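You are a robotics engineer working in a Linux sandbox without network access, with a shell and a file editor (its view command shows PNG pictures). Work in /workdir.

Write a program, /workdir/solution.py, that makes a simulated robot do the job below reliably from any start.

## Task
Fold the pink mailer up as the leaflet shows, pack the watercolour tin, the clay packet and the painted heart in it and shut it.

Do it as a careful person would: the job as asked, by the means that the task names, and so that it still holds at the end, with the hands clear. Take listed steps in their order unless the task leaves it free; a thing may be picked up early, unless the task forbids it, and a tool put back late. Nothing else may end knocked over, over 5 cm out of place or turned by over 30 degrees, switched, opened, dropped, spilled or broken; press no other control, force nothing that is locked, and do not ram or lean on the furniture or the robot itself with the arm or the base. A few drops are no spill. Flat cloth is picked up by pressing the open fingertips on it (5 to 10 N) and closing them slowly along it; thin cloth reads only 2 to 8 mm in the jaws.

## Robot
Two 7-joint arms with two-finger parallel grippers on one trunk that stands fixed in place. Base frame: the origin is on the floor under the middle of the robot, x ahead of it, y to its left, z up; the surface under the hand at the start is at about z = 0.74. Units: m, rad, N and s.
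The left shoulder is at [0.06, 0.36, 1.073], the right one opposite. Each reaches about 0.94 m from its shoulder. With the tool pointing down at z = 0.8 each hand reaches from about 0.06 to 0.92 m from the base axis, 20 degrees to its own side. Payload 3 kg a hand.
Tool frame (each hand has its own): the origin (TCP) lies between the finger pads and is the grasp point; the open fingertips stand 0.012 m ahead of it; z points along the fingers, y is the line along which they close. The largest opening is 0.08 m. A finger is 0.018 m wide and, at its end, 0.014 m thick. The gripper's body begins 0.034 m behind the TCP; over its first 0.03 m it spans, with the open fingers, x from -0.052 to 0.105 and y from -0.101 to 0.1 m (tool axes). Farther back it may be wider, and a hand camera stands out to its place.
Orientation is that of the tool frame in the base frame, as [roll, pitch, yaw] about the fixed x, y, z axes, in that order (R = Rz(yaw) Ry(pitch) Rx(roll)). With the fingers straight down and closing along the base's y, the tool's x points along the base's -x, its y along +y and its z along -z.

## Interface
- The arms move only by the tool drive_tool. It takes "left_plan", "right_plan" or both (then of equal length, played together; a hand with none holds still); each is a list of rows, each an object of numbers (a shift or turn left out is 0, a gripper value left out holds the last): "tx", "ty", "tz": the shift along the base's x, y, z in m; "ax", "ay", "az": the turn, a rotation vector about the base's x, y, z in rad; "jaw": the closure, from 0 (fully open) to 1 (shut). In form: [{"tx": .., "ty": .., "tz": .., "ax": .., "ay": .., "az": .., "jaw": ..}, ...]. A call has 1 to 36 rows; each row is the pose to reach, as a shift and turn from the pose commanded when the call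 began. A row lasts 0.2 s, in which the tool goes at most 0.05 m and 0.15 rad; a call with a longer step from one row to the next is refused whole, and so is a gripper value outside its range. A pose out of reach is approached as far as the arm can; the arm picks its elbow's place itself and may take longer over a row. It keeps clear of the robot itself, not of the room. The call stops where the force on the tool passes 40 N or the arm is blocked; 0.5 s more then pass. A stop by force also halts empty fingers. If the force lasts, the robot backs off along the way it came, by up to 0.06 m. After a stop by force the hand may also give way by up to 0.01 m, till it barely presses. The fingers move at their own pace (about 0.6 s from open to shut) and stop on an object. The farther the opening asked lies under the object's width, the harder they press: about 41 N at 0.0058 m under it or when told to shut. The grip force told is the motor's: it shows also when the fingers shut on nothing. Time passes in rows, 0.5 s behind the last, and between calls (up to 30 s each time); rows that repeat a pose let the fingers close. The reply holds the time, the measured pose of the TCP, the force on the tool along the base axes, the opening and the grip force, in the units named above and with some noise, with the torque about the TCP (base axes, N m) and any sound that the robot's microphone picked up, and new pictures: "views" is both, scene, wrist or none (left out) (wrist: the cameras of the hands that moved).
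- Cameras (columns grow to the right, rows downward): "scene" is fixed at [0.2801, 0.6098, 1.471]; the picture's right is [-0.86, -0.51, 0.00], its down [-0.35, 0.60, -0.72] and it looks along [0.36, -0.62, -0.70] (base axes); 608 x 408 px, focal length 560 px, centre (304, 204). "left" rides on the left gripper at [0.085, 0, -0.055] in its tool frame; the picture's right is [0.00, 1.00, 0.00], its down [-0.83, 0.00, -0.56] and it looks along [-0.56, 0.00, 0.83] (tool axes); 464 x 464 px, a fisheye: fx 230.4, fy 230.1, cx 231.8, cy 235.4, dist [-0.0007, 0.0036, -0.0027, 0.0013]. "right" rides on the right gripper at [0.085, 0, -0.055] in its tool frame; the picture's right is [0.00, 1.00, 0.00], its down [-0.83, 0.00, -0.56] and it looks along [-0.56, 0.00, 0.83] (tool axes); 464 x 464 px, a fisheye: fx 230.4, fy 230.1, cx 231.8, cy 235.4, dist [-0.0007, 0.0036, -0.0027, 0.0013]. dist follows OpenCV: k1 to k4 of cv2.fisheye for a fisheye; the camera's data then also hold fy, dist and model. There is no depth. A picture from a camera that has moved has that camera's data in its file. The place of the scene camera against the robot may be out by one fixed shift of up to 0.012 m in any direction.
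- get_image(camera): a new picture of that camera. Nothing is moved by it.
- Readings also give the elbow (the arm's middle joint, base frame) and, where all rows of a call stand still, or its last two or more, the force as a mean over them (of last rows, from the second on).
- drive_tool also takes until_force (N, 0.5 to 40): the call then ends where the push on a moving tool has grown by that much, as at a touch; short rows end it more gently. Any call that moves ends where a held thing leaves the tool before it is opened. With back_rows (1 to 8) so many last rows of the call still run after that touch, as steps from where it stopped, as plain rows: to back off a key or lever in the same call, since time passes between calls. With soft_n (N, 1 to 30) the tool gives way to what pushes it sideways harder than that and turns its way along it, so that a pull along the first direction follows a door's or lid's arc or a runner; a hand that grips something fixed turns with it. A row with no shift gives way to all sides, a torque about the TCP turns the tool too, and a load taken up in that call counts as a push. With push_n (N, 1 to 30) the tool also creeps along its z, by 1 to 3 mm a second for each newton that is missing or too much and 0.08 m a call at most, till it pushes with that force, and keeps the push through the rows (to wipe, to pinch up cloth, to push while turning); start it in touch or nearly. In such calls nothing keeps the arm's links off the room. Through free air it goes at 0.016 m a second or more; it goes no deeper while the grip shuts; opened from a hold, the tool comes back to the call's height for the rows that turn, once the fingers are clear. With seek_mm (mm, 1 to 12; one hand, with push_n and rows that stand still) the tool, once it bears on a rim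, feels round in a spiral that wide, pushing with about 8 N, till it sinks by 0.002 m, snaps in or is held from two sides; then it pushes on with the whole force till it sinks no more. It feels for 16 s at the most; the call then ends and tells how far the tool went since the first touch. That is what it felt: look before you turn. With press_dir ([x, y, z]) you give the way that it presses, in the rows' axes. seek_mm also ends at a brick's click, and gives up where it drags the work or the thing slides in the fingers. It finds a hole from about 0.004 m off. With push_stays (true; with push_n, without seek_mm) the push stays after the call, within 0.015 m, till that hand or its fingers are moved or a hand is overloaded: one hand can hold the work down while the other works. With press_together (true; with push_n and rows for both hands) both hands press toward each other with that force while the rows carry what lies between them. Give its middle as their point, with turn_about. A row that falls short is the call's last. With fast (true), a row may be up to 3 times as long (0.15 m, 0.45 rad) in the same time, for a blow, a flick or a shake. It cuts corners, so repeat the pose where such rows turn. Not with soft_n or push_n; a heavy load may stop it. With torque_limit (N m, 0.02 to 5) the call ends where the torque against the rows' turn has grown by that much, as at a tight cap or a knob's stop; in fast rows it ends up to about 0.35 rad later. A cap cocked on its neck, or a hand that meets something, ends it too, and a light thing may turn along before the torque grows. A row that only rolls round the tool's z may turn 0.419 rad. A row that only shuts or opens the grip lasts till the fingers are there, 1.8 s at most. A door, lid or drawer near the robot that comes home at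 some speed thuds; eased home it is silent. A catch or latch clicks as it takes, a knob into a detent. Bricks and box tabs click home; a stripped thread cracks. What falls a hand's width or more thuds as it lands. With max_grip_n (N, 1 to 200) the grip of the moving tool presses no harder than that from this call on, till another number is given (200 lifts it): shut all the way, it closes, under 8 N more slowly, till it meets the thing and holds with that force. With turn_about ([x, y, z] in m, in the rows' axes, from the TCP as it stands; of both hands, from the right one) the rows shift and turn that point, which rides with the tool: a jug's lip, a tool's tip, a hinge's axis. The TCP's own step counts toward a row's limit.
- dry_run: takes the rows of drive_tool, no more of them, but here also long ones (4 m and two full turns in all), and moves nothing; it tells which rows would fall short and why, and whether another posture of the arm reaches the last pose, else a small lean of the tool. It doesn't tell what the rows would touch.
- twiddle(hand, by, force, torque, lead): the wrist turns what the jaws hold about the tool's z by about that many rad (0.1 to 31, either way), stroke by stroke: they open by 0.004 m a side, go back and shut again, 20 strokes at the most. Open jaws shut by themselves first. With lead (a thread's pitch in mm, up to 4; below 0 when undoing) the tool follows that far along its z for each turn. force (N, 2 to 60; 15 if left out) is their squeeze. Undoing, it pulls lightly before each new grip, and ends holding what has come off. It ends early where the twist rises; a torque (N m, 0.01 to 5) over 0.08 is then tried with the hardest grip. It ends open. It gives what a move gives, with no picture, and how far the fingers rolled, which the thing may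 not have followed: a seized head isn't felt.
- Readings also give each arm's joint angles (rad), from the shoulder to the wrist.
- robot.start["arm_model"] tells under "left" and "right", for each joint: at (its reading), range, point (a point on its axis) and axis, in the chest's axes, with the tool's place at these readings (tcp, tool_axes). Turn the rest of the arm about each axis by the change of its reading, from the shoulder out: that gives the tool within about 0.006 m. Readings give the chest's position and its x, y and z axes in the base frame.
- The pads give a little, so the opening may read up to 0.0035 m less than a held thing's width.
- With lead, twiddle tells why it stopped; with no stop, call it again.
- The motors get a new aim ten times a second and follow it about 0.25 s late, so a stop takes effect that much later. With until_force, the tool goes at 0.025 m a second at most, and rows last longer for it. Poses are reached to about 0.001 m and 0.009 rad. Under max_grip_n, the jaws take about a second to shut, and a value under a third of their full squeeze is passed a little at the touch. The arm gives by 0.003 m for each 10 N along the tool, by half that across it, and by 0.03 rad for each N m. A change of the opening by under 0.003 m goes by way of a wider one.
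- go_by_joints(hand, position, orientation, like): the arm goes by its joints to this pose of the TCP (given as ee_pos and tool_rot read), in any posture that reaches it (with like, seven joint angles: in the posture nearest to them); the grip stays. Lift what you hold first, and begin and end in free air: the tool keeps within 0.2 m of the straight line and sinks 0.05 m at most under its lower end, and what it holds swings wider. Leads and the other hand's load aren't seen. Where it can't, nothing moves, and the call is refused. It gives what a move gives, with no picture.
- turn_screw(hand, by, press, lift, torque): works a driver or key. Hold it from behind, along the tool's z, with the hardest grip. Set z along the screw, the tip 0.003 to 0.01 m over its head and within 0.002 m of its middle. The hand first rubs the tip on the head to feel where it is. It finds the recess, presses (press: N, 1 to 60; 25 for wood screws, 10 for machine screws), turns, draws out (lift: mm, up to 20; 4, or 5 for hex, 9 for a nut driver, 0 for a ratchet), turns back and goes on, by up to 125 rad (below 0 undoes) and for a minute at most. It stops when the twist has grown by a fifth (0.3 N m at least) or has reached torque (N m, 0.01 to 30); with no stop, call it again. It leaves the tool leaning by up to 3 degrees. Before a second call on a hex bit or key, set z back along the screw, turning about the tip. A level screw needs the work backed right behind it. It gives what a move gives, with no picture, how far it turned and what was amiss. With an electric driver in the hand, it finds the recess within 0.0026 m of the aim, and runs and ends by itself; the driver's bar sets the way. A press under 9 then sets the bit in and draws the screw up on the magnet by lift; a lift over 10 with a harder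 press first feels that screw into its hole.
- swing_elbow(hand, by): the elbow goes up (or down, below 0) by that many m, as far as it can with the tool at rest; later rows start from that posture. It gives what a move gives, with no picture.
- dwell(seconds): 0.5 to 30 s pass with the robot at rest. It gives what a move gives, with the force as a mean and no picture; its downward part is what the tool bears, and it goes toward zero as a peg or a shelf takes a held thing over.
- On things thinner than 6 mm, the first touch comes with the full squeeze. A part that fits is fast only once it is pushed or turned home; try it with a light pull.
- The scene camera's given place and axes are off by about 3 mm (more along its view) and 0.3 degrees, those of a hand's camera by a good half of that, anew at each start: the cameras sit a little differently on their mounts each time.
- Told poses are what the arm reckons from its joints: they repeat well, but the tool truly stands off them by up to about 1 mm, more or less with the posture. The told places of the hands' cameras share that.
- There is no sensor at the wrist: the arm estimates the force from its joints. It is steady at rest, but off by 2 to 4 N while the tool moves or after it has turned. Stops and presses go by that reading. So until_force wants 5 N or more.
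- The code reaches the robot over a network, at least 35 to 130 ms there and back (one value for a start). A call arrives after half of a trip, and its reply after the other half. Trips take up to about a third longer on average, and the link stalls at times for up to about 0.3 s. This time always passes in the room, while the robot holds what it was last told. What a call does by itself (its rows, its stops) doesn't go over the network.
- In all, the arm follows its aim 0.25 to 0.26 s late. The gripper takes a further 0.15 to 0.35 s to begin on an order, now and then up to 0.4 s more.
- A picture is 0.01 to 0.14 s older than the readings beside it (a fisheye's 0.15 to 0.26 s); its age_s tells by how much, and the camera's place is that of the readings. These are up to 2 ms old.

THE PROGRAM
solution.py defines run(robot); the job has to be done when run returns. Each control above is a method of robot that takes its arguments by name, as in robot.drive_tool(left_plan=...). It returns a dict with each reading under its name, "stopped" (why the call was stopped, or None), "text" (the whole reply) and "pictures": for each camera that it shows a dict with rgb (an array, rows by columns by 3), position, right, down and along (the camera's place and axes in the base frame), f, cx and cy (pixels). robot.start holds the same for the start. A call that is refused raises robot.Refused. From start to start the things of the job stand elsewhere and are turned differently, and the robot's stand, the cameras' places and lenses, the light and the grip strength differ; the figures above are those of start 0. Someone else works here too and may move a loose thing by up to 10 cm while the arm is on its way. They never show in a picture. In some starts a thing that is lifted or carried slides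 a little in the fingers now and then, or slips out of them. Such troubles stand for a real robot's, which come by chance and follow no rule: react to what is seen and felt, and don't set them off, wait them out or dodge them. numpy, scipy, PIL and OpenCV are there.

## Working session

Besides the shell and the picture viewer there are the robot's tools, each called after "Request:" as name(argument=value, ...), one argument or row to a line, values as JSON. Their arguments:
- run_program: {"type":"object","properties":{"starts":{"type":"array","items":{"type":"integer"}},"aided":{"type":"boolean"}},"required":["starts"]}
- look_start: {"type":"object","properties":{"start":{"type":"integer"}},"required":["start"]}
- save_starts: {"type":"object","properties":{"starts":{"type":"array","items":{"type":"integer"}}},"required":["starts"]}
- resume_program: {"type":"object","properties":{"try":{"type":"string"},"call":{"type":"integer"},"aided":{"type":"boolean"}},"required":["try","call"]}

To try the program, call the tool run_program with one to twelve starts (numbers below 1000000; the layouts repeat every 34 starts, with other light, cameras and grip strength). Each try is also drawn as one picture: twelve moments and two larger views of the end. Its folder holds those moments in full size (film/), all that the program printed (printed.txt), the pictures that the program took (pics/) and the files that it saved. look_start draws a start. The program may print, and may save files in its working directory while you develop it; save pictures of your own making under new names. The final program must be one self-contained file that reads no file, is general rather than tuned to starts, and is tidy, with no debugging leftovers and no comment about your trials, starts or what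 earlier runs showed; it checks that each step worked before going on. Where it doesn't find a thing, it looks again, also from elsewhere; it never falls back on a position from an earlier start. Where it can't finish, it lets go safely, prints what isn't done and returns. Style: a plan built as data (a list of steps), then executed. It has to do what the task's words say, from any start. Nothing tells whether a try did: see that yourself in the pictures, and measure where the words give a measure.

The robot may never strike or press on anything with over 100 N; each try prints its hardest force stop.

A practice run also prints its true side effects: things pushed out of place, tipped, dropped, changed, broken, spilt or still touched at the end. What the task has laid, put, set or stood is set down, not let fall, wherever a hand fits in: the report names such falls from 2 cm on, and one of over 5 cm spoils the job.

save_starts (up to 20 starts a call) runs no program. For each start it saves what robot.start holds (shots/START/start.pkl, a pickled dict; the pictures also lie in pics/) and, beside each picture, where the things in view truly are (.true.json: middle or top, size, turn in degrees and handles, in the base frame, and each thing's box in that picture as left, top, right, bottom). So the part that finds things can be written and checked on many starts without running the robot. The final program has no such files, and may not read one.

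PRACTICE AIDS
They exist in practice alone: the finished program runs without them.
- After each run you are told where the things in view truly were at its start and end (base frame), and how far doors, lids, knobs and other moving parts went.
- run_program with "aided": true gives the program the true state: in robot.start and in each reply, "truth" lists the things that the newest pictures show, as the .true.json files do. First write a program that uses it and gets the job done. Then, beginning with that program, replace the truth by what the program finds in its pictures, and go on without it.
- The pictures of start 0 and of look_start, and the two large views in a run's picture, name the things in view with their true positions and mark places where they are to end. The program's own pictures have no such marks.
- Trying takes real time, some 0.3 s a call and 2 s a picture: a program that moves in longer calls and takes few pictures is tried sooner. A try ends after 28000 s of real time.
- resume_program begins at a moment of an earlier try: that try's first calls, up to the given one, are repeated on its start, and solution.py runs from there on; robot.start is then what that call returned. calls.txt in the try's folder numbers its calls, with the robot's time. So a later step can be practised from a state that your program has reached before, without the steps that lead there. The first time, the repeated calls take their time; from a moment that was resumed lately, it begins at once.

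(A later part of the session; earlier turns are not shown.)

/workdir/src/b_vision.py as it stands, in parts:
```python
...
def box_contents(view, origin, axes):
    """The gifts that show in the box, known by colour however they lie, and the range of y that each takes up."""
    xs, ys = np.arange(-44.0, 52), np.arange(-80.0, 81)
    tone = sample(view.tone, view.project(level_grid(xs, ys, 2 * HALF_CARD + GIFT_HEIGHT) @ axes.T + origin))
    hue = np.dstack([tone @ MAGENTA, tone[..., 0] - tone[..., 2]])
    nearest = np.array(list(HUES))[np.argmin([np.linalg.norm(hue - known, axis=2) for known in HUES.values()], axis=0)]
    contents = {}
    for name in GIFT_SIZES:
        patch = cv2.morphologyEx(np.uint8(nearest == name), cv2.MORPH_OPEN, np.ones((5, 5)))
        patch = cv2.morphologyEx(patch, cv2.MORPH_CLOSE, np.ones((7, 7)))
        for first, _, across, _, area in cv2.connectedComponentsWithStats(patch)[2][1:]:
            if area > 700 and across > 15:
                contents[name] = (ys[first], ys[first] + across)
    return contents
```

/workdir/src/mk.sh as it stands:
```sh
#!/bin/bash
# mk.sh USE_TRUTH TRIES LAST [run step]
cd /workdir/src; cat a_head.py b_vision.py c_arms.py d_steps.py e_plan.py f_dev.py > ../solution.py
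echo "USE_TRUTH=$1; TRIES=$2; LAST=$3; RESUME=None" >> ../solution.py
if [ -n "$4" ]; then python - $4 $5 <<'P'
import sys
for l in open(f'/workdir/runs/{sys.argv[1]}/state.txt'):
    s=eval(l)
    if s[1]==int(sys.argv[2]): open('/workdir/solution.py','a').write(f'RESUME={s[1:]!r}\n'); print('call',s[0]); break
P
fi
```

```bash
cd /workdir && sed -n 290,560p src/d_steps.py; cat dev/S.py dev/L.sh
```

```text
def release_front_wall(arms, side):
    s = SIDE[side]
    arms.go(side, [on_front_wall(s, 87, opening) for opening in (10, 20, 30, 36, 36)] + [on_front_wall(s, 84, 36, 110)],
            pace=25, free=True)


# ---------------------------------------------------------------- packing

def bring_within_reach(job):
    """Pushes the box to the right if it stands too far over for the right arm."""
    arms, farthest = job.arms, 215
    if job.shape['y'] > farthest:
        def beside(y, z=25):
            return pose([0, y, z], camera_in(1, 55), 70, TIP + FLANK)

        end = 90 - (job.shape['y'] - farthest + 20)
        arms.go('left', [pose([-20, 210, 130], attitude(0, 20, 90), 70), beside(170, 80), beside(110)], free=True)
        arms.go('left', beside(end), pace=8)
        arms.go('left', [beside(end + 20), beside(end + 90, 80), pose([-20, end + 130, 130], attitude(0, 20, 90))], free=True)
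        x, y, _ = arms.origin + arms.axes[:, 1] * (end - 90)
        job.believe({**job.shape, 'x': x, 'y': y})
        job.look()
        require(job.shape['y'] < farthest, 'the box is too far to the left')


def seek_gift(job, name):
    """Looks for a gift where it first lay, then round about; gives its place and turn in the room and its ground's height."""
    arms = job.arms
    home = job.gifts.get(name, arms.origin[:2] + [60, -370])
    for centre in (home, arms.origin[:2] + [20, -220], arms.origin[:2] + [160, -280], home - [60, 60]):
        for _ in range(2):
            x, y, z = arms.local(np.array([*centre, 150]))
            arms.go('right', pose([x, min(y + 30, -160), z], attitude(90), 66), free=True)
            view, = arms.views(job.shape, ['right'])
            score, *place, _ = find_gift(view, name, centre, BOARD_HEIGHT + GIFT_HEIGHT, 130)
            if score > SURE[name] and np.linalg.norm(place - centre) < 70:
                ground = ground_under(view, place)
                _, *place, angle = find_gift(view, name, place, ground + GIFT_HEIGHT, 20)
                return place, angle, ground
            if score < 0.75 * SURE[name]:
                break
            centre = np.array(place)
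    raise Trouble(f'the {name} is not to be found')


def across(job, place, angle, z, opening, overhang=0, lean=0):
    """The right hand's pose with its jaws across a gift's width."""
    yaw = (angle - job.shape['floor'] + 135) % 180 - 45
    return pose(job.arms.local(np.array([*place, z])), attitude(yaw, lean, yaw + 180), opening, TIP - overhang * X)


def clear_of_box(place, R, _):
    """Whether the right hand's body and camera keep off the box and off the wing that stands out from its lid."""
    body = [(x, y, z) for x in (-22, 22) for y in range(-105, 106, 15) for z in (-34, -68, -103)]
    x, y, z = (place + np.array(body + [(-52, 0, -44), (105, 0, -50)]) @ R.T).T
    return not np.any((abs(x) < 66) & (y > -98) & (z < 74) | (abs(x - 64) < 22) & (y > -np.interp(z, [66, 110], [98, 138])))


def close_on(arms, name, grip, ground, span):
    """Takes a gift by its upper half, to hang below the fingertips; False if a finger lands on its neighbour."""
    opening = min(span + 12, OPEN)
    arms.go('right', grip(ground + 22, opening), pace=10, free=True)
    arms.go('right', grip(ground + 8, opening), pace=5, free=True, until_force=9)
    if arms.tip('right')[2] > ground + 11:
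        arms.go('right', grip(ground + 60, opening), pace=20, free=True)
        return False
    arms.go('right', [grip(ground + 8, 0)] * 3, max_grip_n=25)
    require(abs(arms.gap('right') - span) < 5, f'the fingers missed the {name}')
    return True


def pick_up(job, name, overhang):
    """False if the hand has no room to take the gift across its width."""
    arms = job.arms
    place, angle, ground = seek_gift(job, name)

    def grip(z, opening):
        return across(job, place, angle, z, opening, overhang)

    if not clear_of_box(*grip(ground + 8, 66)):
        return False
    arms.go('right', [grip(150, 66), grip(ground + 44, 66)], free=True)
    view, = arms.views(job.shape, ['right'])
    score, *place, angle = match_gift(view, name, place, ground + GIFT_HEIGHT, 12, angle + np.arange(-8, 9, 2), 0.5)[0]
    require(score > SURE[name], f'the {name} is no longer under the hand')
    if not close_on(arms, name, grip, ground, GIFT_SIZES[name][0]):
        return False
    job.lifted.add(name)
    arms.go('right', [grip(ground + 19, 0), grip(50, 0)], free=True)
    return True


def move_into_open(job, name):
    """Takes a gift that lies too near the box or another gift by its ends, or leaning away, and puts it back on the board."""
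    arms = job.arms
    place, angle, ground = seek_gift(job, name)
    ways = [(ends, lean) for ends, lean in ((1, 0), (1, 25), (0, 25))
            if clear_of_box(*across(job, place, angle + 90 * ends, ground + 8, OPEN, lean=lean))]
    require(ways, f'the {name} lies too near the box')
    ends, lean = ways[0]
    goal = job.gifts[name] + [20, 0]

    def grip(z, opening, where=place):
        return across(job, where, angle + 90 * ends, z, opening, lean=lean)

    arms.go('right', [grip(150, OPEN, np.subtract(place, [0, 70])), grip(60, OPEN, np.subtract(place, [0, 15]))], free=True)
    require(close_on(arms, name, grip, ground, GIFT_SIZES[name][ends]), f'there is no room round the {name}')
    arms.go('right', [grip(40, 0), grip(40, 0, goal), grip(BOARD_HEIGHT + 14, 0, goal), grip(BOARD_HEIGHT + 8.5, 0, goal)], pace=25)
    arms.go('right', [grip(BOARD_HEIGHT + 8.5, OPEN, goal)] * 4 + [grip(100, OPEN, goal)], free=True, max_grip_n=200)


def look_into_box(job):
    arms = job.arms
    beside = pose([WALL_X, -170, 130], DOWN, OPEN)
    arms.go('right', [beside] * bool(arms.tip('right')[1] < -100) + [pose([10, 0, 100], DOWN, OPEN)], pace=25, free=True)
    view, = arms.views(job.shape, ['right'])
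    job.contents = box_contents(view, arms.origin, arms.axes)
    arms.go('right', beside, free=True)
    return job.contents


def berth(contents, width, entry, slot):
    """Entry and slot as planned if that floor is free, else on other free floor, else on top of the middlemost gift."""
    def room(y):
        return min((max(first - y, y - last) for first, last in contents.values()), default=np.inf) - width / 2

    if room(entry) > -2:
        return entry, slot, False
    limit = 50 - width / 2
    y = max(np.linspace(-limit, limit, 31), key=room)
    stacked = room(y) < 2
    if stacked:
        y = np.clip(min(map(np.mean, contents.values()), key=abs), -limit, limit)
    return y, y, stacked


def pack(job, name, overhang, entry, slot):
    """Lowers a gift into the box at y = entry and moves it to y = slot, which closes up the row."""
    arms, width, x = job.arms, GIFT_SIZES[name][0], WALL_X

    def in_box(y, z, opening=0):
        return pose([x, y, z], DOWN, opening)

    if name in job.lifted and name in look_into_box(job):
        return
    if not pick_up(job, name, overhang):
        move_into_open(job, name)
        require(pick_up(job, name, overhang), f'there is no room to take the {name}')
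    entry, slot, stacked = berth(job.contents, width, entry, slot)
    arms.go('right', [in_box(-200, 55), in_box(-140, 95), in_box(entry, 95)], free=True)
    view, = arms.views(job.shape, ['right'])
    require(abs(arms.gap('right') - width) < 5, f'the {name} slipped from the fingers')
    meant = arms.origin + arms.axes @ [x + overhang, entry, 103]
    score, *seen, _ = match_gift(view, name, meant[:2], meant[2], 24, job.shape['floor'] + np.array([-90, 90]), 1)[0]
    if score > SURE[name]:
        slid = (seen - meant[:2]) @ arms.axes[:2, 0]
        x -= np.clip(slid - np.clip(slid, -5, 5), -12, 20)
    arms.go('right', [in_box(entry, z) for z in (40, 29, 22.5)], pace=15, **({'until_force': 8} if stacked else {}))
    if slot != entry:
        arms.go('right', [in_box(slot, 22.5)] * 3 + [in_box(slot - 0.7, 22.5)], pace=4)
    arms.go('right', [arms.shifted('right', opening=width + 4)] * 2 + [in_box(slot, 100, width + 4)], pace=25, free=True, max_grip_n=200)
    require(name in look_into_box(job), f'the {name} is not to be seen in the box')


# ---------------------------------------------------------------- the lid

def lid_slope(shape):
    """How far the lid has come forward from upright."""
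    return shape['lid'] + shape['back'] - 90


def on_lid(shape, slope, along, inward, y):
    """A point that goes with the lid: `along` it from its hinge and `inward` from its middle plane."""
    hinge = np.array([54 + 63 * cosd(shape['back']), y, HALF_CARD + 63 * sind(shape['back'])])
    return hinge + turn(Y, -slope) @ [-inward, 0, along]


def fold_tuck(job):
    """The left hand holds the lid by its flat wing and the right one bends the tuck over."""
    arms, shape, slope = job.arms, job.shape, lid_slope(job.shape)

    def on_wing(opening, y=111, along=60):
        return pose(on_lid(shape, slope, along, 0, y), turn(Y, -slope) @ camera_out(1, 60), opening)

    def near_crease(along, inward, y=45, face=FINGER):
        return pose(on_lid(shape, slope, 105 + along, inward, y), camera_out(-1, 25), 0, TIP + FLANK + face * Y)

    def tuck_at(a):
        over = a + slope > 90
        reach = np.interp(a + slope, [0, 70, 110], [46, 50, 76]) - 2 * FINGER * over
        return near_crease(reach * cosd(a) + HALF_CARD * sind(a), reach * sind(a) - HALF_CARD * cosd(a), face=-FINGER if over else FINGER)

    arms.move(left=[pose([40, 230, 160], camera_out(1, 30), 50), on_wing(50, 160), on_wing(50)],
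              right=[near_crease(100, 50, -150), near_crease(100, -20, 0), near_crease(50, -20)], free=True)
    arms.go('left', [on_wing(opening) for opening in (35, 20, 8, 0, 0)] + [on_wing(0, along=58.5)])
    require(1 < arms.gap('left') < 6, 'the fingers missed the wing')
    arms.go('right', [tuck_at(a) for a in range(0, 136, 5)], pace=10)
    arms.wait(4)
    arms.go('right', [tuck_at(a) for a in (115, 100, 90)] + [near_crease(50, 65), near_crease(60, 65, -120)], pace=25, free=True)
    arms.go('left', [on_wing(30)] * 3 + [on_wing(30, 165, 70)], free=True)


def fold_wing(job, side):
    """The other hand clamps the lid across the folded tuck while this one bends the wing in."""
    arms, shape, slope = job.arms, job.shape, lid_slope(job.shape)
    s, other = SIDE[side], OTHER[side]

    def clamp(rise, opening, y=20):
        pitch = turn(Y, 0.6 * (90 - slope - shape['tuck']))
        return pose(on_lid(shape, slope, 105, 0, -s * y) + pitch @ [-28, 0, rise], pitch @ camera_out(-s, 25), opening)

    def finger(inward, y, along=68, face=0):
        return pose(on_lid(shape, slope, along, inward, s * y), camera_out(s, 60), 0, TIP - FLANK + s * face * Y)

    def wing_at(a):
        reach = np.interp(a, [0, 60, 105], [38, 42, 66]) - 2 * FINGER * (a > 90)
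        return finger(reach * sind(a) - HALF_CARD * cosd(a), 77 + reach * cosd(a) + HALF_CARD * sind(a), face=FINGER if a > 90 else -FINGER)

    arms.move(**{other: [clamp(50, OPEN, 170), clamp(50, OPEN), clamp(-5, OPEN)], side: [finger(20, 190, 90), finger(-30, 170), finger(-30, 118)]},
              free=True)
    arms.go(other, [clamp(-5, opening) for opening in (72, 64, 58, 53, 53, 53)] + [clamp(-7, 53)])
    require(arms.gap(other) > 54.5, 'the fingers missed the tuck')
    arms.go(side, [wing_at(a) for a in range(0, 131, 5)], pace=10)
    arms.wait(8)
    arms.go(side, [wing_at(110), wing_at(95), finger(44, 115, 75), finger(44, 150, 90)], pace=18, free=True)
    arms.go(other, [clamp(-5, OPEN)] * 3 + [clamp(50, OPEN, 40), clamp(55, OPEN, 170)], free=True)


def lower_lid(job):
    """A fingertip on each wing holds it in and swings the lid forward till the wings are in the box."""
    arms, upright = job.arms, lid_slope(job.shape)

    def on_wing(s, slope, y=73, along=80.5):
        shape = {**job.shape, 'back': np.interp(slope, [0, 30], [job.shape['back'], 90])}
        return pose(on_lid(shape, slope, along, 0, s * y), camera_out(s, 30), 0, TIP - FLANK)

    arms.move(**both(lambda s: [on_wing(s, 8, 130, 95), on_wing(s, 8, 110, 82)]), free=True)
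    arms.move(**both(lambda s: [on_wing(s, upright + 4, 88, 82), on_wing(s, upright, 81, 82), on_wing(s, upright, 73, 82)]), pace=4)
    arms.move(**both(lambda s: [on_wing(s, a) for a in np.arange(upright, 67, 3)]))
    arms.wait(6)
    arms.move(**both(lambda s: [on_wing(s, a) for a in range(62, 44, -4)] + [on_wing(s, 45, 90), on_wing(s, 35, 130)]), pace=15, free=True)


def shut_lid(job):
    """Squeezes tuck and lid together like a roof, leads the tuck in behind the front wall and presses the lid home."""
    arms, shape = job.arms, job.shape
    first = np.clip(lid_slope(shape) + 4, 36, 44)

    def roof(slope, tuck, slack=0, rise=0):
        front = on_lid(shape, slope, 105 + 44 * cosd(tuck) + HALF_CARD * sind(tuck), 44 * sind(tuck) - HALF_CARD * cosd(tuck), 0)
        span = on_lid(shape, slope, 53, -HALF_CARD, 0) - front
        return pose(front + span / 2 + rise * Z, attitude(90, np.degrees(np.arctan2(span[2], span[0])), 180), np.linalg.norm(span) + slack)

    def pressing(slope, opening, lean=0):
        return pose(on_lid(shape, slope, 53, -HALF_CARD, 0), attitude(90, lean, 180), opening, TIP - opening / 2 * Y)

    arms.go('right', [roof(first, 80, 10, rise) for rise in (90, 35)], free=True)
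    arms.go('right', [roof(first, 80, 10), roof(first, 80)], pace=6)
    arms.go('right', [roof(first + k, tuck) for k, tuck in ((1, 88), (2, 96), (2, 96), (3, 104), (4, 112), (4, 118))])
    arms.go('right', [roof(slope, 118) for slope in np.linspace(first + 5, 64, 10)])
    arms.go('right', [pressing(66, 52, 18), pressing(68, 52, 9), pressing(70, 52), pressing(74, 53), pressing(78, 56)]
            + [pressing(slope, 60) for slope in (82, 84, 86, 88, 90, 91, 92, 93, 94, 95, 95, 95)])
    arms.wait(20)
    arms.go('right', [arms.shifted('right', z * Z) for z in (5, 12, 25, 45, 110)], free=True)


"""Short digest of the last N tries' logs: only what is out of the ordinary."""
import sys,glob,re,os,time
runs=sorted(glob.glob('/workdir/runs/*'),key=lambda d:[int(x) for x in re.findall(r'\d+',os.path.basename(d))])
sel=[d for d in runs if os.path.basename(d).startswith(sys.argv[1] if len(sys.argv)>1 else os.path.basename(runs[-1])[:3])]
print(time.strftime('%H:%M'))
for d in sel:
    out=[];step=0;qs=[]
    for l in open(d+'/log.txt'):
        m=re.match(r'(\d+) .* call=',l)
        if m: step=int(m[1]); continue
        l=l.strip()
        if l.startswith('fit'):
            q=float(l[6:10]); e=[abs(float(x)) for x in re.findall(r'\(([-+.\d]+)\)',l)]; qs.append(q)
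            if q<.75 or e and (max(e[:2])>3 or e[2]>1): out.append(f'{step}:{l[:110]}')
            if step in(7,8): out+=re.findall(r'%sT=\d+/\d+'%'RL'[step-7],l)
            if step==17: out+=re.findall(r'lid=[\d/]+',l)
        elif l.startswith('edge'): pass
        elif re.match(r"!! \d+ lock_side \d+ \['heard: click, click'\]",l): pass
        elif re.match(r'(tin|clay|heart)=',l):
            m=re.match(r'\w+=([\d.]+)(?: e(\d+))?',l)
            if '@' in l or float(m[1])<.75 or int(m[2] or 0)>(3 if step else 9): out.append(l)
        else: out.append(f'{step}:{l[:170]}')
    print(os.path.basename(d),'|',' | '.join(out))
#!/bin/bash
date +%H:%M; for d in $(ls -d /workdir/runs/*|sort -V|tail -${1:-1}); do echo "== $(basename $d) $(stat -c %w $d/log.txt | cut -c12-19) $(stat -c %y $d/log.txt | cut -c12-19)"; cat $d/log.txt | sed -E 's/^([0-9]+) .* call=([0-9]+).*/[\1 c\2]/' | awk '/^\[/{printf "\n%s",$0;next}{printf "%s",$0}' | tr -s ' '; echo; done
```

```bash
cd /workdir && sed -i 's/if area > 700 and across > 15:/if area > 700 and 15 < across < 90:/' src/b_vision.py && src/mk.sh 0 1 17 && python -c "import solution" && python -m pyflakes solution.py 2>/dev/null | head; cat dev/kin2.py | head -60; grep -h "left the tool" runs/041*/log.txt | head -3
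```

```text
import sys,re,types
from replica import *
G={}
for f in('a_head','b_vision','c_arms','d_steps','e_plan'): exec(compile(open(f'/workdir/src/{f}.py').read(),f,'exec'),G)
import traceback
def make(fr,kin=True):
    s=Sim(fr,kin=kin); job=G['Job'](s); job.believe({**G['FLAT'],'x':fr[0],'y':fr[1],'floor':fr[2]}); job.table_edge=fr[0]-80
    gx=fr[3] if len(fr)>3 else fr[0]+100
    job.gifts={n:np.array([gx+d,fr[1]-380.]) for n,d in(('tin',85),('clay',0),('heart',-85))}
    job.arms.views=lambda sh,sides=(0,1):[None]*len(sides)
    job.fit=lambda V,e:(job.shape.update(e),1)[1]
    G['require']=lambda *a:0; G['hinge_by_edges']=lambda *a:75
    G['find_gift']=lambda v,n,*a:(1,*job.gifts[n],0); G['match_gift']=lambda v,n,*a:[(1,*job.gifts[n],0)]
    def gbj(hand,position,orientation,like): s.q[hand]=ik(hand,*s.cmd[hand],np.array(like))[0]; return s.reply()
    s.go_by_joints=gbj
    if len(sys.argv)>2: G['UPPER_ARM_TWIST']=float(sys.argv[2])
    return s,job
def kin(fr,steps):
    s,job=make(fr); W={}; dt=s.drive_tool
    def drive(**k):
        o=dt(**k); f=[f for f in traceback.extract_stack() if f.name not in('drive','move','go')][-1]
        if o['text'][0]=='C':
            for x in o['text'][2:].split(', '):
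                k,v=x.rsplit(' ',1);v=float(v)*(-1 if 'IK' in k else 1)
                if k!='LOW' or i!=2:
                  if v<W.get(k,(99,))[0]: W[k]=(v,f.name[:6]+str(f.lineno))
        return o
    s.drive_tool=drive; job.stand_back(); out=[]
    for i,(what,a,args,res) in enumerate(G['PLAN']):
        W.clear()
        if i not in steps: job.shape.update({k:v[1] or 0 for k,v in (res or {}).items()}); continue
        G['carry_out'](job,a,args,res)
        if W: out.append(f'{i}:'+','.join(f'{k}={v:.0f}@{t}' for k,(v,t) in W.items()))
    print(fr,round(s.d.time),' | '.join(out),flush=True)
if __name__=='__main__':
    from multiprocessing import Pool
    st=eval(sys.argv[1]) if len(sys.argv)>1 else range(1,17)
    Pool(2).starmap(kin,[(fr,st) for fr in [(496,120,0),(496,200,0),(496,335,0,640),(446,290,0,500),(568,120,0,650),(568,270,0,650),(520,140,0,700),(480,120,0,650)]])
   !! 196 pack 921 ['stopped in row 17 (right hand): the held thing left the tool; the commanded pose is now the measured one']
   TROUBLE 196 stopped in row 17 (right hand): the held thing left the tool; the commanded pose is now the measured one
   !! 214 pack 921 ['stopped in row 10 (right hand): the held thing left the tool; the commanded pose is now the measured one']
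```

Request:
run_program(
  starts=[101,102,103,106,109,110,111,112,113,114,115,116],
  aided=true,
)

```text
start 101: the program ran to its end; ended at 646 s after 303 calls; force stops 0; side effects: none; picture: runs/042_start101/film.png
truly, at the start (base frame, m): pink mailer middle [0.639, 0.203, 0.741], turned -91.0 degrees; watercolour tin middle [0.741, -0.205, 0.754], turned -81.0 degrees; pink mailer inside top [0.643, 0.203, 0.743], turned -91.0 degrees; clay packet middle [0.656, -0.212, 0.754], turned -90.0 degrees; painted heart middle [0.57, -0.219, 0.754], turned -75.0 degrees; pink mailer front wall middle [0.553, 0.204, 0.741], turned to 0.0 degrees (shut 90.0, open 0.0); pink mailer left front ear middle [0.556, 0.313, 0.741], turned to -0.0 degrees (shut 90.0, open 0.0); pink mailer right front ear middle [0.553, 0.095, 0.741], turned to -0.0 degrees (shut 90.0, open 0.0); pink mailer left outer wall middle [0.64, 0.323, 0.741], turned to -0.0 degrees (shut 90.0, open 0.0); pink mailer left wall top middle [0.64, 0.358, 0.741], turned to 0.0 degrees (shut 90.0, open 0.0); gift board middle [0.656, -0.212, 0.743], turned -85.0 degrees; pink mailer left inner wall middle [0.641, 0.392, 0.741], turned to 0.0 degrees (shut 90.0, open 0.0); pink mailer right outer wall middle [0.637, 0.083, 0.741], turned to -0.0 degrees (shut 90.0, open 0.0); pink mailer back wall middle [0.724, 0.202, 0.741], turned to -0.0 degrees (shut 90.0, open 0.0); pink mailer left back ear middle [0.724, 0.311, 0.741], turned to 0.0 degrees (shut 90.0, open 0.0); pink mailer right wall top middle [0.637, 0.048, 0.741], turned to 0.0 degrees (shut 90.0, open 0.0)
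truly, at the end (base frame, m): pink mailer middle [0.544, 0.174, 0.741], turned -90.0 degrees; pink mailer right wall top middle [0.543, 0.088, 0.805], turned to 88.4 degrees (shut 90.0, open 0.0); pink mailer left wall top middle [0.544, 0.259, 0.805], turned to 89.3 degrees (shut 90.0, open 0.0); pink mailer right outer wall middle [0.543, 0.085, 0.773], turned to 89.6 degrees (shut 90.0, open 0.0); pink mailer left outer wall middle [0.544, 0.262, 0.773], turned to 89.6 degrees (shut 90.0, open 0.0); pink mailer right inner wall middle [0.543, 0.092, 0.774], turned to 90.9 degrees (shut 90.0, open 0.0); pink mailer left inner wall middle [0.544, 0.255, 0.774], turned to 90.1 degrees (shut 90.0, open 0.0); pink mailer lid middle [0.544, 0.174, 0.802], turned to 91.3 degrees (shut 90.0, open 0.0); gift board middle [0.656, -0.212, 0.743], turned -85.0 degrees; pink mailer front wall middle [0.488, 0.174, 0.773], turned to 86.4 degrees (shut 90.0, open 0.0)
truly, parts that move: pink mailer front wall turns from 90 (shut) to 0 (open) degrees: 0 at the start, 0 to 140.3 on the way, 86.4 at the end; pink mailer left front ear turns from 90 (shut) to 0 (open) degrees: -0 at the start, -7.9 to 128.4 on the way, 89.4 at the end; pink mailer right front ear turns from 90 (shut) to 0 (open) degrees: -0 at the start, -7.9 to 129.5 on the way, 89.4 at the end; pink mailer left outer wall turns from 90 (shut) to 0 (open) degrees: -0 at the start, -0 to 90.4 on the way, 89.6 at the end; pink mailer left wall top turns from 90 (shut) to 0 (open) degrees: 0 at the start, -0.5 to 97 on the way, 89.3 at the end; pink mailer left inner wall turns from 90 (shut) to 0 (open) degrees: 0 at the start, 0 to 109.1 on the way, 90.1 at the end; pink mailer right outer wall turns from 90 (shut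) to 0 (open) degrees: -0 at the start, -0.3 to 90.4 on the way, 89.6 at the end; pink mailer back wall turns from 90 (shut) to 0 (open) degrees: -0 at the start, -0 to 91.2 on the way, 91.2 at the end

start 102: the program ran to its end; ended at 642 s after 311 calls; force stops 0; side effects: none; picture: runs/042_start102/film.png
truly, at the start (base frame, m): pink mailer middle [0.563, 0.075, 0.741], turned -90.0 degrees; watercolour tin middle [0.635, -0.308, 0.754], turned -91.0 degrees; pink mailer inside top [0.567, 0.075, 0.743], turned -90.0 degrees; clay packet middle [0.55, -0.301, 0.754], turned -100.0 degrees; painted heart middle [0.465, -0.294, 0.754], turned -85.0 degrees; gift board middle [0.55, -0.301, 0.743], turned -95.0 degrees; pink mailer left outer wall middle [0.563, 0.195, 0.741], turned to -0.0 degrees (shut 90.0, open 0.0); pink mailer left back ear middle [0.647, 0.184, 0.741], turned to 0.0 degrees (shut 90.0, open 0.0); pink mailer left wall top middle [0.563, 0.23, 0.741], turned to 0.0 degrees (shut 90.0, open 0.0); pink mailer left inner wall middle [0.563, 0.264, 0.741], turned to 0.0 degrees (shut 90.0, open 0.0); pink mailer back wall middle [0.649, 0.075, 0.741], turned to -0.0 degrees (shut 90.0, open 0.0); pink mailer left front ear middle [0.479, 0.184, 0.741], turned to -0.0 degrees (shut 90.0, open 0.0); pink mailer left lid wing middle [0.733, 0.175, 0.741], turned to 0.0 degrees (shut 90.0, open 0.0); pink mailer front wall middle [0.478, 0.075, 0.741], turned to 0.0 degrees (shut 90.0, open 0.0); pink mailer lid middle [0.732, 0.075, 0.741], turned to -0.0 degrees (shut 90.0, open 0.0); tallest stem middle [0.555, -0.658, 0.827], turned -90.0 degrees
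truly, at the end (base frame, m): pink mailer right wall top middle [0.498, 0.029, 0.805], turned to 88.3 degrees (shut 90.0, open 0.0); pink mailer left wall top middle [0.488, 0.199, 0.805], turned to 88.2 degrees (shut 90.0, open 0.0); pink mailer right outer wall middle [0.498, 0.026, 0.773], turned to 89.6 degrees (shut 90.0, open 0.0); pink mailer left outer wall middle [0.487, 0.203, 0.773], turned to 89.6 degrees (shut 90.0, open 0.0); pink mailer right inner wall middle [0.498, 0.033, 0.774], turned to 91.0 degrees (shut 90.0, open 0.0); pink mailer left inner wall middle [0.488, 0.195, 0.774], turned to 91.1 degrees (shut 90.0, open 0.0); pink mailer lid middle [0.493, 0.114, 0.802], turned to 91.3 degrees (shut 90.0, open 0.0); gift board middle [0.55, -0.301, 0.743], turned -95.0 degrees; pink mailer front wall middle [0.437, 0.111, 0.773], turned to 86.9 degrees (shut 90.0, open 0.0); pink mailer back wall middle [0.546, 0.117, 0.773], turned to 91.2 degrees (shut 90.0, open 0.0); yellow napkin middle [0.808, 0.481, 0.764], its own corners [[0.841, 0.467, 0.744], [0.88, 0.404, 0.751], [0.726, 0.531, 0.741], [0.82, 0.546, 0.74]], 21% lying open
truly, parts that move: pink mailer left outer wall turns from 90 (shut) to 0 (open) degrees: -0 at the start, -0.1 to 90.4 on the way, 89.6 at the end; pink mailer left back ear turns from 90 (shut) to 0 (open) degrees: 0 at the start, -1.4 to 123.5 on the way, 89.5 at the end; pink mailer left wall top turns from 90 (shut) to 0 (open) degrees: 0 at the start, -0.5 to 91.3 on the way, 88.2 at the end; pink mailer left inner wall turns from 90 (shut) to 0 (open) degrees: 0 at the start, 0 to 106.3 on the way, 91.1 at the end; pink mailer back wall turns from 90 (shut) to 0 (open) degrees: -0 at the start, -0 to 91.2 on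 the way, 91.2 at the end; pink mailer left front ear turns from 90 (shut) to 0 (open) degrees: -0 at the start, -7.6 to 129.3 on the way, 89.4 at the end; pink mailer left lid wing turns from 90 (shut) to 0 (open) degrees: 0 at the start, -1.4 to 130.2 on the way, 89 at the end; pink mailer front wall turns from 90 (shut) to 0 (open) degrees: 0 at the start, 0 to 140.1 on the way, 86.9 at the end

start 103: the program ran to its end; ended at 640 s after 331 calls; force stops 0; side effects: none; picture: runs/042_start103/film.png
truly, at the start (base frame, m): pink mailer middle [0.643, 0.204, 0.741], turned -91.0 degrees; watercolour tin middle [0.735, -0.188, 0.754], turned -88.0 degrees; pink mailer inside top [0.647, 0.204, 0.743], turned -91.0 degrees; clay packet middle [0.65, -0.186, 0.754], turned -97.0 degrees; painted heart middle [0.564, -0.184, 0.754], turned -82.0 degrees; pink mailer left outer wall middle [0.645, 0.324, 0.741], turned to -0.0 degrees (shut 90.0, open 0.0); pink mailer left wall top middle [0.646, 0.359, 0.741], turned to 0.0 degrees (shut 90.0, open 0.0); pink mailer left front ear middle [0.561, 0.314, 0.741], turned to -0.0 degrees (shut 90.0, open 0.0); pink mailer left back ear middle [0.729, 0.311, 0.741], turned to 0.0 degrees (shut 90.0, open 0.0); pink mailer left inner wall middle [0.647, 0.393, 0.741], turned to 0.0 degrees (shut 90.0, open 0.0); pink mailer front wall middle [0.558, 0.206, 0.741], turned to 0.0 degrees (shut 90.0, open 0.0); pink mailer back wall middle [0.729, 0.202, 0.741], turned to -0.0 degrees (shut 90.0, open 0.0); gift board middle [0.65, -0.186, 0.743], turned -92.0 degrees; pink mailer left lid wing middle [0.814, 0.301, 0.741], turned to 0.0 degrees (shut 90.0, open 0.0); pink mailer lid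 middle [0.812, 0.201, 0.741], turned to -0.0 degrees (shut 90.0, open 0.0); pink mailer right outer wall middle [0.641, 0.084, 0.741], turned to -0.0 degrees (shut 90.0, open 0.0)
truly, at the end (base frame, m): pink mailer left wall top middle [0.549, 0.273, 0.805], turned to 89.4 degrees (shut 90.0, open 0.0); pink mailer right wall top middle [0.555, 0.102, 0.805], turned to 87.2 degrees (shut 90.0, open 0.0); pink mailer left outer wall middle [0.549, 0.276, 0.773], turned to 89.6 degrees (shut 90.0, open 0.0); pink mailer right outer wall middle [0.555, 0.099, 0.773], turned to 89.6 degrees (shut 90.0, open 0.0); pink mailer left inner wall middle [0.549, 0.269, 0.774], turned to 90.0 degrees (shut 90.0, open 0.0); pink mailer right inner wall middle [0.555, 0.106, 0.774], turned to 92.1 degrees (shut 90.0, open 0.0); gift board middle [0.65, -0.186, 0.743], turned -92.0 degrees; pink mailer lid middle [0.552, 0.188, 0.802], turned to 91.3 degrees (shut 90.0, open 0.0); pink mailer tuck flap middle [0.5, 0.186, 0.772], turned to 88.2 degrees (shut 90.0, open 0.0); pink mailer front wall middle [0.496, 0.186, 0.773], turned to 86.5 degrees (shut 90.0, open 0.0)
truly, parts that move: pink mailer left outer wall turns from 90 (shut) to 0 (open) degrees: -0 at the start, -0 to 90.3 on the way, 89.6 at the end; pink mailer left wall top turns from 90 (shut) to 0 (open) degrees: 0 at the start, -0.5 to 94.2 on the way, 89.4 at the end; pink mailer left front ear turns from 90 (shut) to 0 (open) degrees: -0 at the start, -6.9 to 129.9 on the way, 89.4 at the end; pink mailer left back ear turns from 90 (shut) to 0 (open) degrees: 0 at the start, -1.4 to 126 on the way, 89.4 at the end; pink mailer left inner wall turns from 90 (shut) to 0 (open) degrees: 0 at the start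, 0 to 101.3 on the way, 90 at the end; pink mailer front wall turns from 90 (shut) to 0 (open) degrees: 0 at the start, 0 to 139.8 on the way, 86.5 at the end; pink mailer back wall turns from 90 (shut) to 0 (open) degrees: -0 at the start, -0 to 90.8 on the way, 84.6 at the end; pink mailer left lid wing turns from 90 (shut) to 0 (open) degrees: 0 at the start, -0.6 to 130.4 on the way, 89 at the end

start 106: the program ran to its end; ended at 655 s after 325 calls; force stops 0; side effects: none; picture: runs/042_start106/film.png
truly, at the start (base frame, m): pink mailer middle [0.563, 0.075, 0.741], turned -90.0 degrees; watercolour tin middle [0.652, -0.256, 0.754], turned -87.0 degrees; pink mailer inside top [0.567, 0.075, 0.743], turned -90.0 degrees; clay packet middle [0.567, -0.254, 0.754], turned -96.0 degrees; painted heart middle [0.482, -0.253, 0.754], turned -81.0 degrees; gift board middle [0.567, -0.254, 0.743], turned -91.0 degrees; pink mailer front wall middle [0.478, 0.075, 0.741], turned to 0.0 degrees (shut 90.0, open 0.0); pink mailer right inner wall middle [0.563, -0.114, 0.741], turned to 0.0 degrees (shut 90.0, open 0.0); pink mailer left front ear middle [0.479, 0.184, 0.741], turned to -0.0 degrees (shut 90.0, open 0.0); pink mailer right front ear middle [0.479, -0.034, 0.741], turned to -0.0 degrees (shut 90.0, open 0.0); pink mailer right wall top middle [0.563, -0.08, 0.741], turned to 0.0 degrees (shut 90.0, open 0.0); pink mailer left outer wall middle [0.563, 0.195, 0.741], turned to -0.0 degrees (shut 90.0, open 0.0); pink mailer right outer wall middle [0.563, -0.045, 0.741], turned to -0.0 degrees (shut 90.0, open 0.0); pink mailer back wall middle [0.649, 0.075, 0.741], turned to -0.0 degrees (shut 90.0, open 0.0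); pink mailer left wall top middle [0.563, 0.23, 0.741], turned to 0.0 degrees (shut 90.0, open 0.0); pink mailer left back ear middle [0.647, 0.184, 0.741], turned to 0.0 degrees (shut 90.0, open 0.0)
truly, at the end (base frame, m): pink mailer middle [0.487, 0.114, 0.741], turned -91.0 degrees; pink mailer right wall top middle [0.485, 0.029, 0.805], turned to 89.0 degrees (shut 90.0, open 0.0); pink mailer left wall top middle [0.488, 0.199, 0.805], turned to 89.2 degrees (shut 90.0, open 0.0); pink mailer right outer wall middle [0.485, 0.026, 0.773], turned to 89.6 degrees (shut 90.0, open 0.0); pink mailer left outer wall middle [0.488, 0.203, 0.773], turned to 89.6 degrees (shut 90.0, open 0.0); pink mailer right inner wall middle [0.485, 0.033, 0.774], turned to 90.4 degrees (shut 90.0, open 0.0); pink mailer left inner wall middle [0.488, 0.196, 0.774], turned to 90.1 degrees (shut 90.0, open 0.0); gift board middle [0.567, -0.254, 0.743], turned -91.0 degrees; pink mailer lid middle [0.487, 0.114, 0.802], turned to 91.3 degrees (shut 90.0, open 0.0); pink mailer front wall middle [0.431, 0.115, 0.773], turned to 87.0 degrees (shut 90.0, open 0.0); pink mailer tuck flap middle [0.435, 0.115, 0.772], turned to 88.2 degrees (shut 90.0, open 0.0); yellow napkin middle [0.808, 0.481, 0.764], its own corners [[0.841, 0.467, 0.744], [0.88, 0.404, 0.751], [0.726, 0.531, 0.741], [0.82, 0.546, 0.74]], 21% lying open
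truly, parts that move: pink mailer front wall turns from 90 (shut) to 0 (open) degrees: 0 at the start, 0 to 139.9 on the way, 87 at the end; pink mailer right inner wall turns from 90 (shut) to 0 (open) degrees: 0 at the start, 0 to 108.2 on the way, 90.4 at the end; pink mailer left front ear turns from 90 (shut) to 0 (open) degrees: -0 at the start, -7.1 to 130.7 on the way, 89.4 at the end; pink mailer right front ear turns from 90 (shut) to 0 (open) degrees: -0 at the start, -7.1 to 128.6 on the way, 89.4 at the end; pink mailer right wall top turns from 90 (shut) to 0 (open) degrees: 0 at the start, -0.6 to 97.2 on the way, 89 at the end; pink mailer left outer wall turns from 90 (shut) to 0 (open) degrees: -0 at the start, -0.1 to 90.4 on the way, 89.6 at the end; pink mailer right outer wall turns from 90 (shut) to 0 (open) degrees: -0 at the start, -0.1 to 90.4 on the way, 89.6 at the end; pink mailer back wall turns from 90 (shut) to 0 (open) degrees: -0 at the start, -0 to 91.2 on the way, 91.2 at the end

start 109: the program ran to its end; ended at 652 s after 331 calls; force stops 0; side effects: none; picture: runs/042_start109/film.png
truly, at the start (base frame, m): pink mailer middle [0.611, 0.209, 0.741], turned -92.0 degrees; watercolour tin middle [0.727, -0.196, 0.754], turned -84.0 degrees; pink mailer inside top [0.615, 0.209, 0.743], turned -92.0 degrees; clay packet middle [0.642, -0.199, 0.754], turned -93.0 degrees; painted heart middle [0.556, -0.202, 0.754], turned -78.0 degrees; pink mailer front wall middle [0.526, 0.212, 0.741], turned to 0.0 degrees (shut 90.0, open 0.0); pink mailer left front ear middle [0.531, 0.321, 0.741], turned to -0.0 degrees (shut 90.0, open 0.0); pink mailer left outer wall middle [0.615, 0.329, 0.741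], turned to -0.0 degrees (shut 90.0, open 0.0); pink mailer right front ear middle [0.523, 0.104, 0.741], turned to -0.0 degrees (shut 90.0, open 0.0); pink mailer left wall top middle [0.616, 0.364, 0.741], turned to 0.0 degrees (shut 90.0, open 0.0); gift board middle [0.642, -0.199, 0.743], turned -88.0 degrees; pink mailer left inner wall middle [0.618, 0.398, 0.741], turned to 0.0 degrees (shut 90.0, open 0.0); pink mailer right outer wall middle [0.606, 0.089, 0.741], turned to -0.0 degrees (shut 90.0, open 0.0); pink mailer back wall middle [0.696, 0.206, 0.741], turned to -0.0 degrees (shut 90.0, open 0.0); pink mailer left back ear middle [0.699, 0.315, 0.741], turned to 0.0 degrees (shut 90.0, open 0.0); pink mailer right wall top middle [0.605, 0.055, 0.741], turned to 0.0 degrees (shut 90.0, open 0.0)
truly, at the end (base frame, m): pink mailer right wall top middle [0.544, 0.098, 0.805], turned to 87.6 degrees (shut 90.0, open 0.0); pink mailer left wall top middle [0.54, 0.268, 0.805], turned to 88.4 degrees (shut 90.0, open 0.0); pink mailer right outer wall middle [0.544, 0.094, 0.773], turned to 89.6 degrees (shut 90.0, open 0.0); pink mailer left outer wall middle [0.54, 0.271, 0.773], turned to 89.6 degrees (shut 90.0, open 0.0); pink mailer right inner wall middle [0.544, 0.102, 0.774], turned to 91.8 degrees (shut 90.0, open 0.0); pink mailer left inner wall middle [0.54, 0.264, 0.774], turned to 91.0 degrees (shut 90.0, open 0.0); pink mailer lid middle [0.542, 0.183, 0.802], turned to 91.3 degrees (shut 90.0, open 0.0); gift board middle [0.642, -0.199, 0.743], turned -88.0 degrees; pink mailer front wall middle [0.486, 0.182, 0.773], turned to 86.6 degrees (shut 90.0, open 0.0); pink mailer back wall middle [0.595, 0.184, 0.773], turned to 91.2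 degrees (shut 90.0, open 0.0)
truly, parts that move: pink mailer front wall turns from 90 (shut) to 0 (open) degrees: 0 at the start, 0 to 139.7 on the way, 86.6 at the end; pink mailer left front ear turns from 90 (shut) to 0 (open) degrees: -0 at the start, -6.7 to 126.4 on the way, 89.4 at the end; pink mailer left outer wall turns from 90 (shut) to 0 (open) degrees: -0 at the start, -0.1 to 90.4 on the way, 89.6 at the end; pink mailer right front ear turns from 90 (shut) to 0 (open) degrees: -0 at the start, -6.7 to 132 on the way, 89.4 at the end; pink mailer left wall top turns from 90 (shut) to 0 (open) degrees: 0 at the start, -0.5 to 93.3 on the way, 88.4 at the end; pink mailer left inner wall turns from 90 (shut) to 0 (open) degrees: 0 at the start, 0 to 108.9 on the way, 91 at the end; pink mailer right outer wall turns from 90 (shut) to 0 (open) degrees: -0 at the start, -0.1 to 90.4 on the way, 89.6 at the end; pink mailer back wall turns from 90 (shut) to 0 (open) degrees: -0 at the start, -0 to 91.2 on the way, 91.2 at the end

start 110: the program ran to its end; ended at 647 s after 309 calls; force stops 0; side effects: none; picture: runs/042_start110/film.png
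truly, at the start (base frame, m): pink mailer middle [0.563, 0.125, 0.741], turned -90.0 degrees; watercolour tin middle [0.639, -0.167, 0.754], turned -71.0 degrees; pink mailer inside top [0.567, 0.125, 0.743], turned -90.0 degrees; clay packet middle [0.556, -0.189, 0.754], turned -80.0 degrees; painted heart middle [0.474, -0.21, 0.754], turned -65.0 degrees; pink mailer left outer wall middle [0.563, 0.245, 0.741], turned to -0.0 degrees (shut 90.0, open 0.0); pink mailer left wall top middle [0.563, 0.28, 0.741], turned to 0.0 degrees (shut 90.0, open 0.0); pink mailer left front ear middle [0.479, 0.234, 0.741], turned to -0.0 degrees (shut 90.0, open 0.0); pink mailer left inner wall middle [0.563, 0.314, 0.741], turned to 0.0 degrees (shut 90.0, open 0.0); pink mailer left back ear middle [0.647, 0.234, 0.741], turned to 0.0 degrees (shut 90.0, open 0.0); pink mailer front wall middle [0.478, 0.125, 0.741], turned to 0.0 degrees (shut 90.0, open 0.0); gift board middle [0.556, -0.189, 0.743], turned -75.0 degrees; tallest stem middle [0.555, -0.608, 0.827], turned -90.0 degrees; flower centre middle [0.605, -0.535, 0.747], turned 0.0 degrees; tall stem middle [0.609, -0.608, 0.817], turned -90.0 degrees; flower centre middle [0.551, -0.535, 0.747], turned 0.0 degrees
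truly, at the end (base frame, m): pink mailer middle [0.481, 0.205, 0.741], turned -89.0 degrees; pink mailer right wall top middle [0.482, 0.119, 0.805], turned to 87.7 degrees (shut 90.0, open 0.0); pink mailer left wall top middle [0.479, 0.29, 0.805], turned to 88.8 degrees (shut 90.0, open 0.0); pink mailer right outer wall middle [0.483, 0.116, 0.773], turned to 89.6 degrees (shut 90.0, open 0.0); pink mailer left outer wall middle [0.479, 0.293, 0.773], turned to 89.6 degrees (shut 90.0, open 0.0); pink mailer right inner wall middle [0.482, 0.123, 0.774], turned to 91.6 degrees (shut 90.0, open 0.0); pink mailer left inner wall middle [0.479, 0.286, 0.774], turned to 90.6 degrees (shut 90.0, open 0.0); gift board middle [0.556, -0.189, 0.743], turned -75.0 degrees; pink mailer lid middle [0.482, 0.205, 0.802], turned to 92.1 degrees (shut 90.0, open 0.0); pink mailer front wall middle [0.425, 0.203, 0.773], turned to 86.6 degrees (shut 90.0, open 0.0); yellow napkin middle [0.808, 0.531, 0.764], its own corners [[0.841, 0.517, 0.744], [0.88, 0.454, 0.751], [0.726, 0.581, 0.741], [0.82, 0.596, 0.74]], 21% lying open
truly, parts that move: pink mailer left outer wall turns from 90 (shut) to 0 (open) degrees: -0 at the start, -0.1 to 90.4 on the way, 89.6 at the end; pink mailer left wall top turns from 90 (shut) to 0 (open) degrees: 0 at the start, -0.5 to 97.5 on the way, 88.8 at the end; pink mailer left front ear turns from 90 (shut) to 0 (open) degrees: -0 at the start, -7.8 to 129.9 on the way, 89.4 at the end; pink mailer left inner wall turns from 90 (shut) to 0 (open) degrees: 0 at the start, 0 to 107.6 on the way, 90.6 at the end; pink mailer left back ear turns from 90 (shut) to 0 (open) degrees: 0 at the start, -1.3 to 127.7 on the way, 89.5 at the end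; pink mailer front wall turns from 90 (shut) to 0 (open) degrees: 0 at the start, 0 to 140.3 on the way, 86.6 at the end; pink mailer back wall turns from 90 (shut) to 0 (open) degrees: -0 at the start, -0 to 91.2 on the way, 90.5 at the end; pink mailer right inner wall turns from 90 (shut) to 0 (open) degrees: 0 at the start, 0 to 111.7 on the way, 91.6 at the end

start 111: the program ran to its end; ended at 691 s after 346 calls; force stops 0; side effects: none; picture: runs/042_start111/film.png
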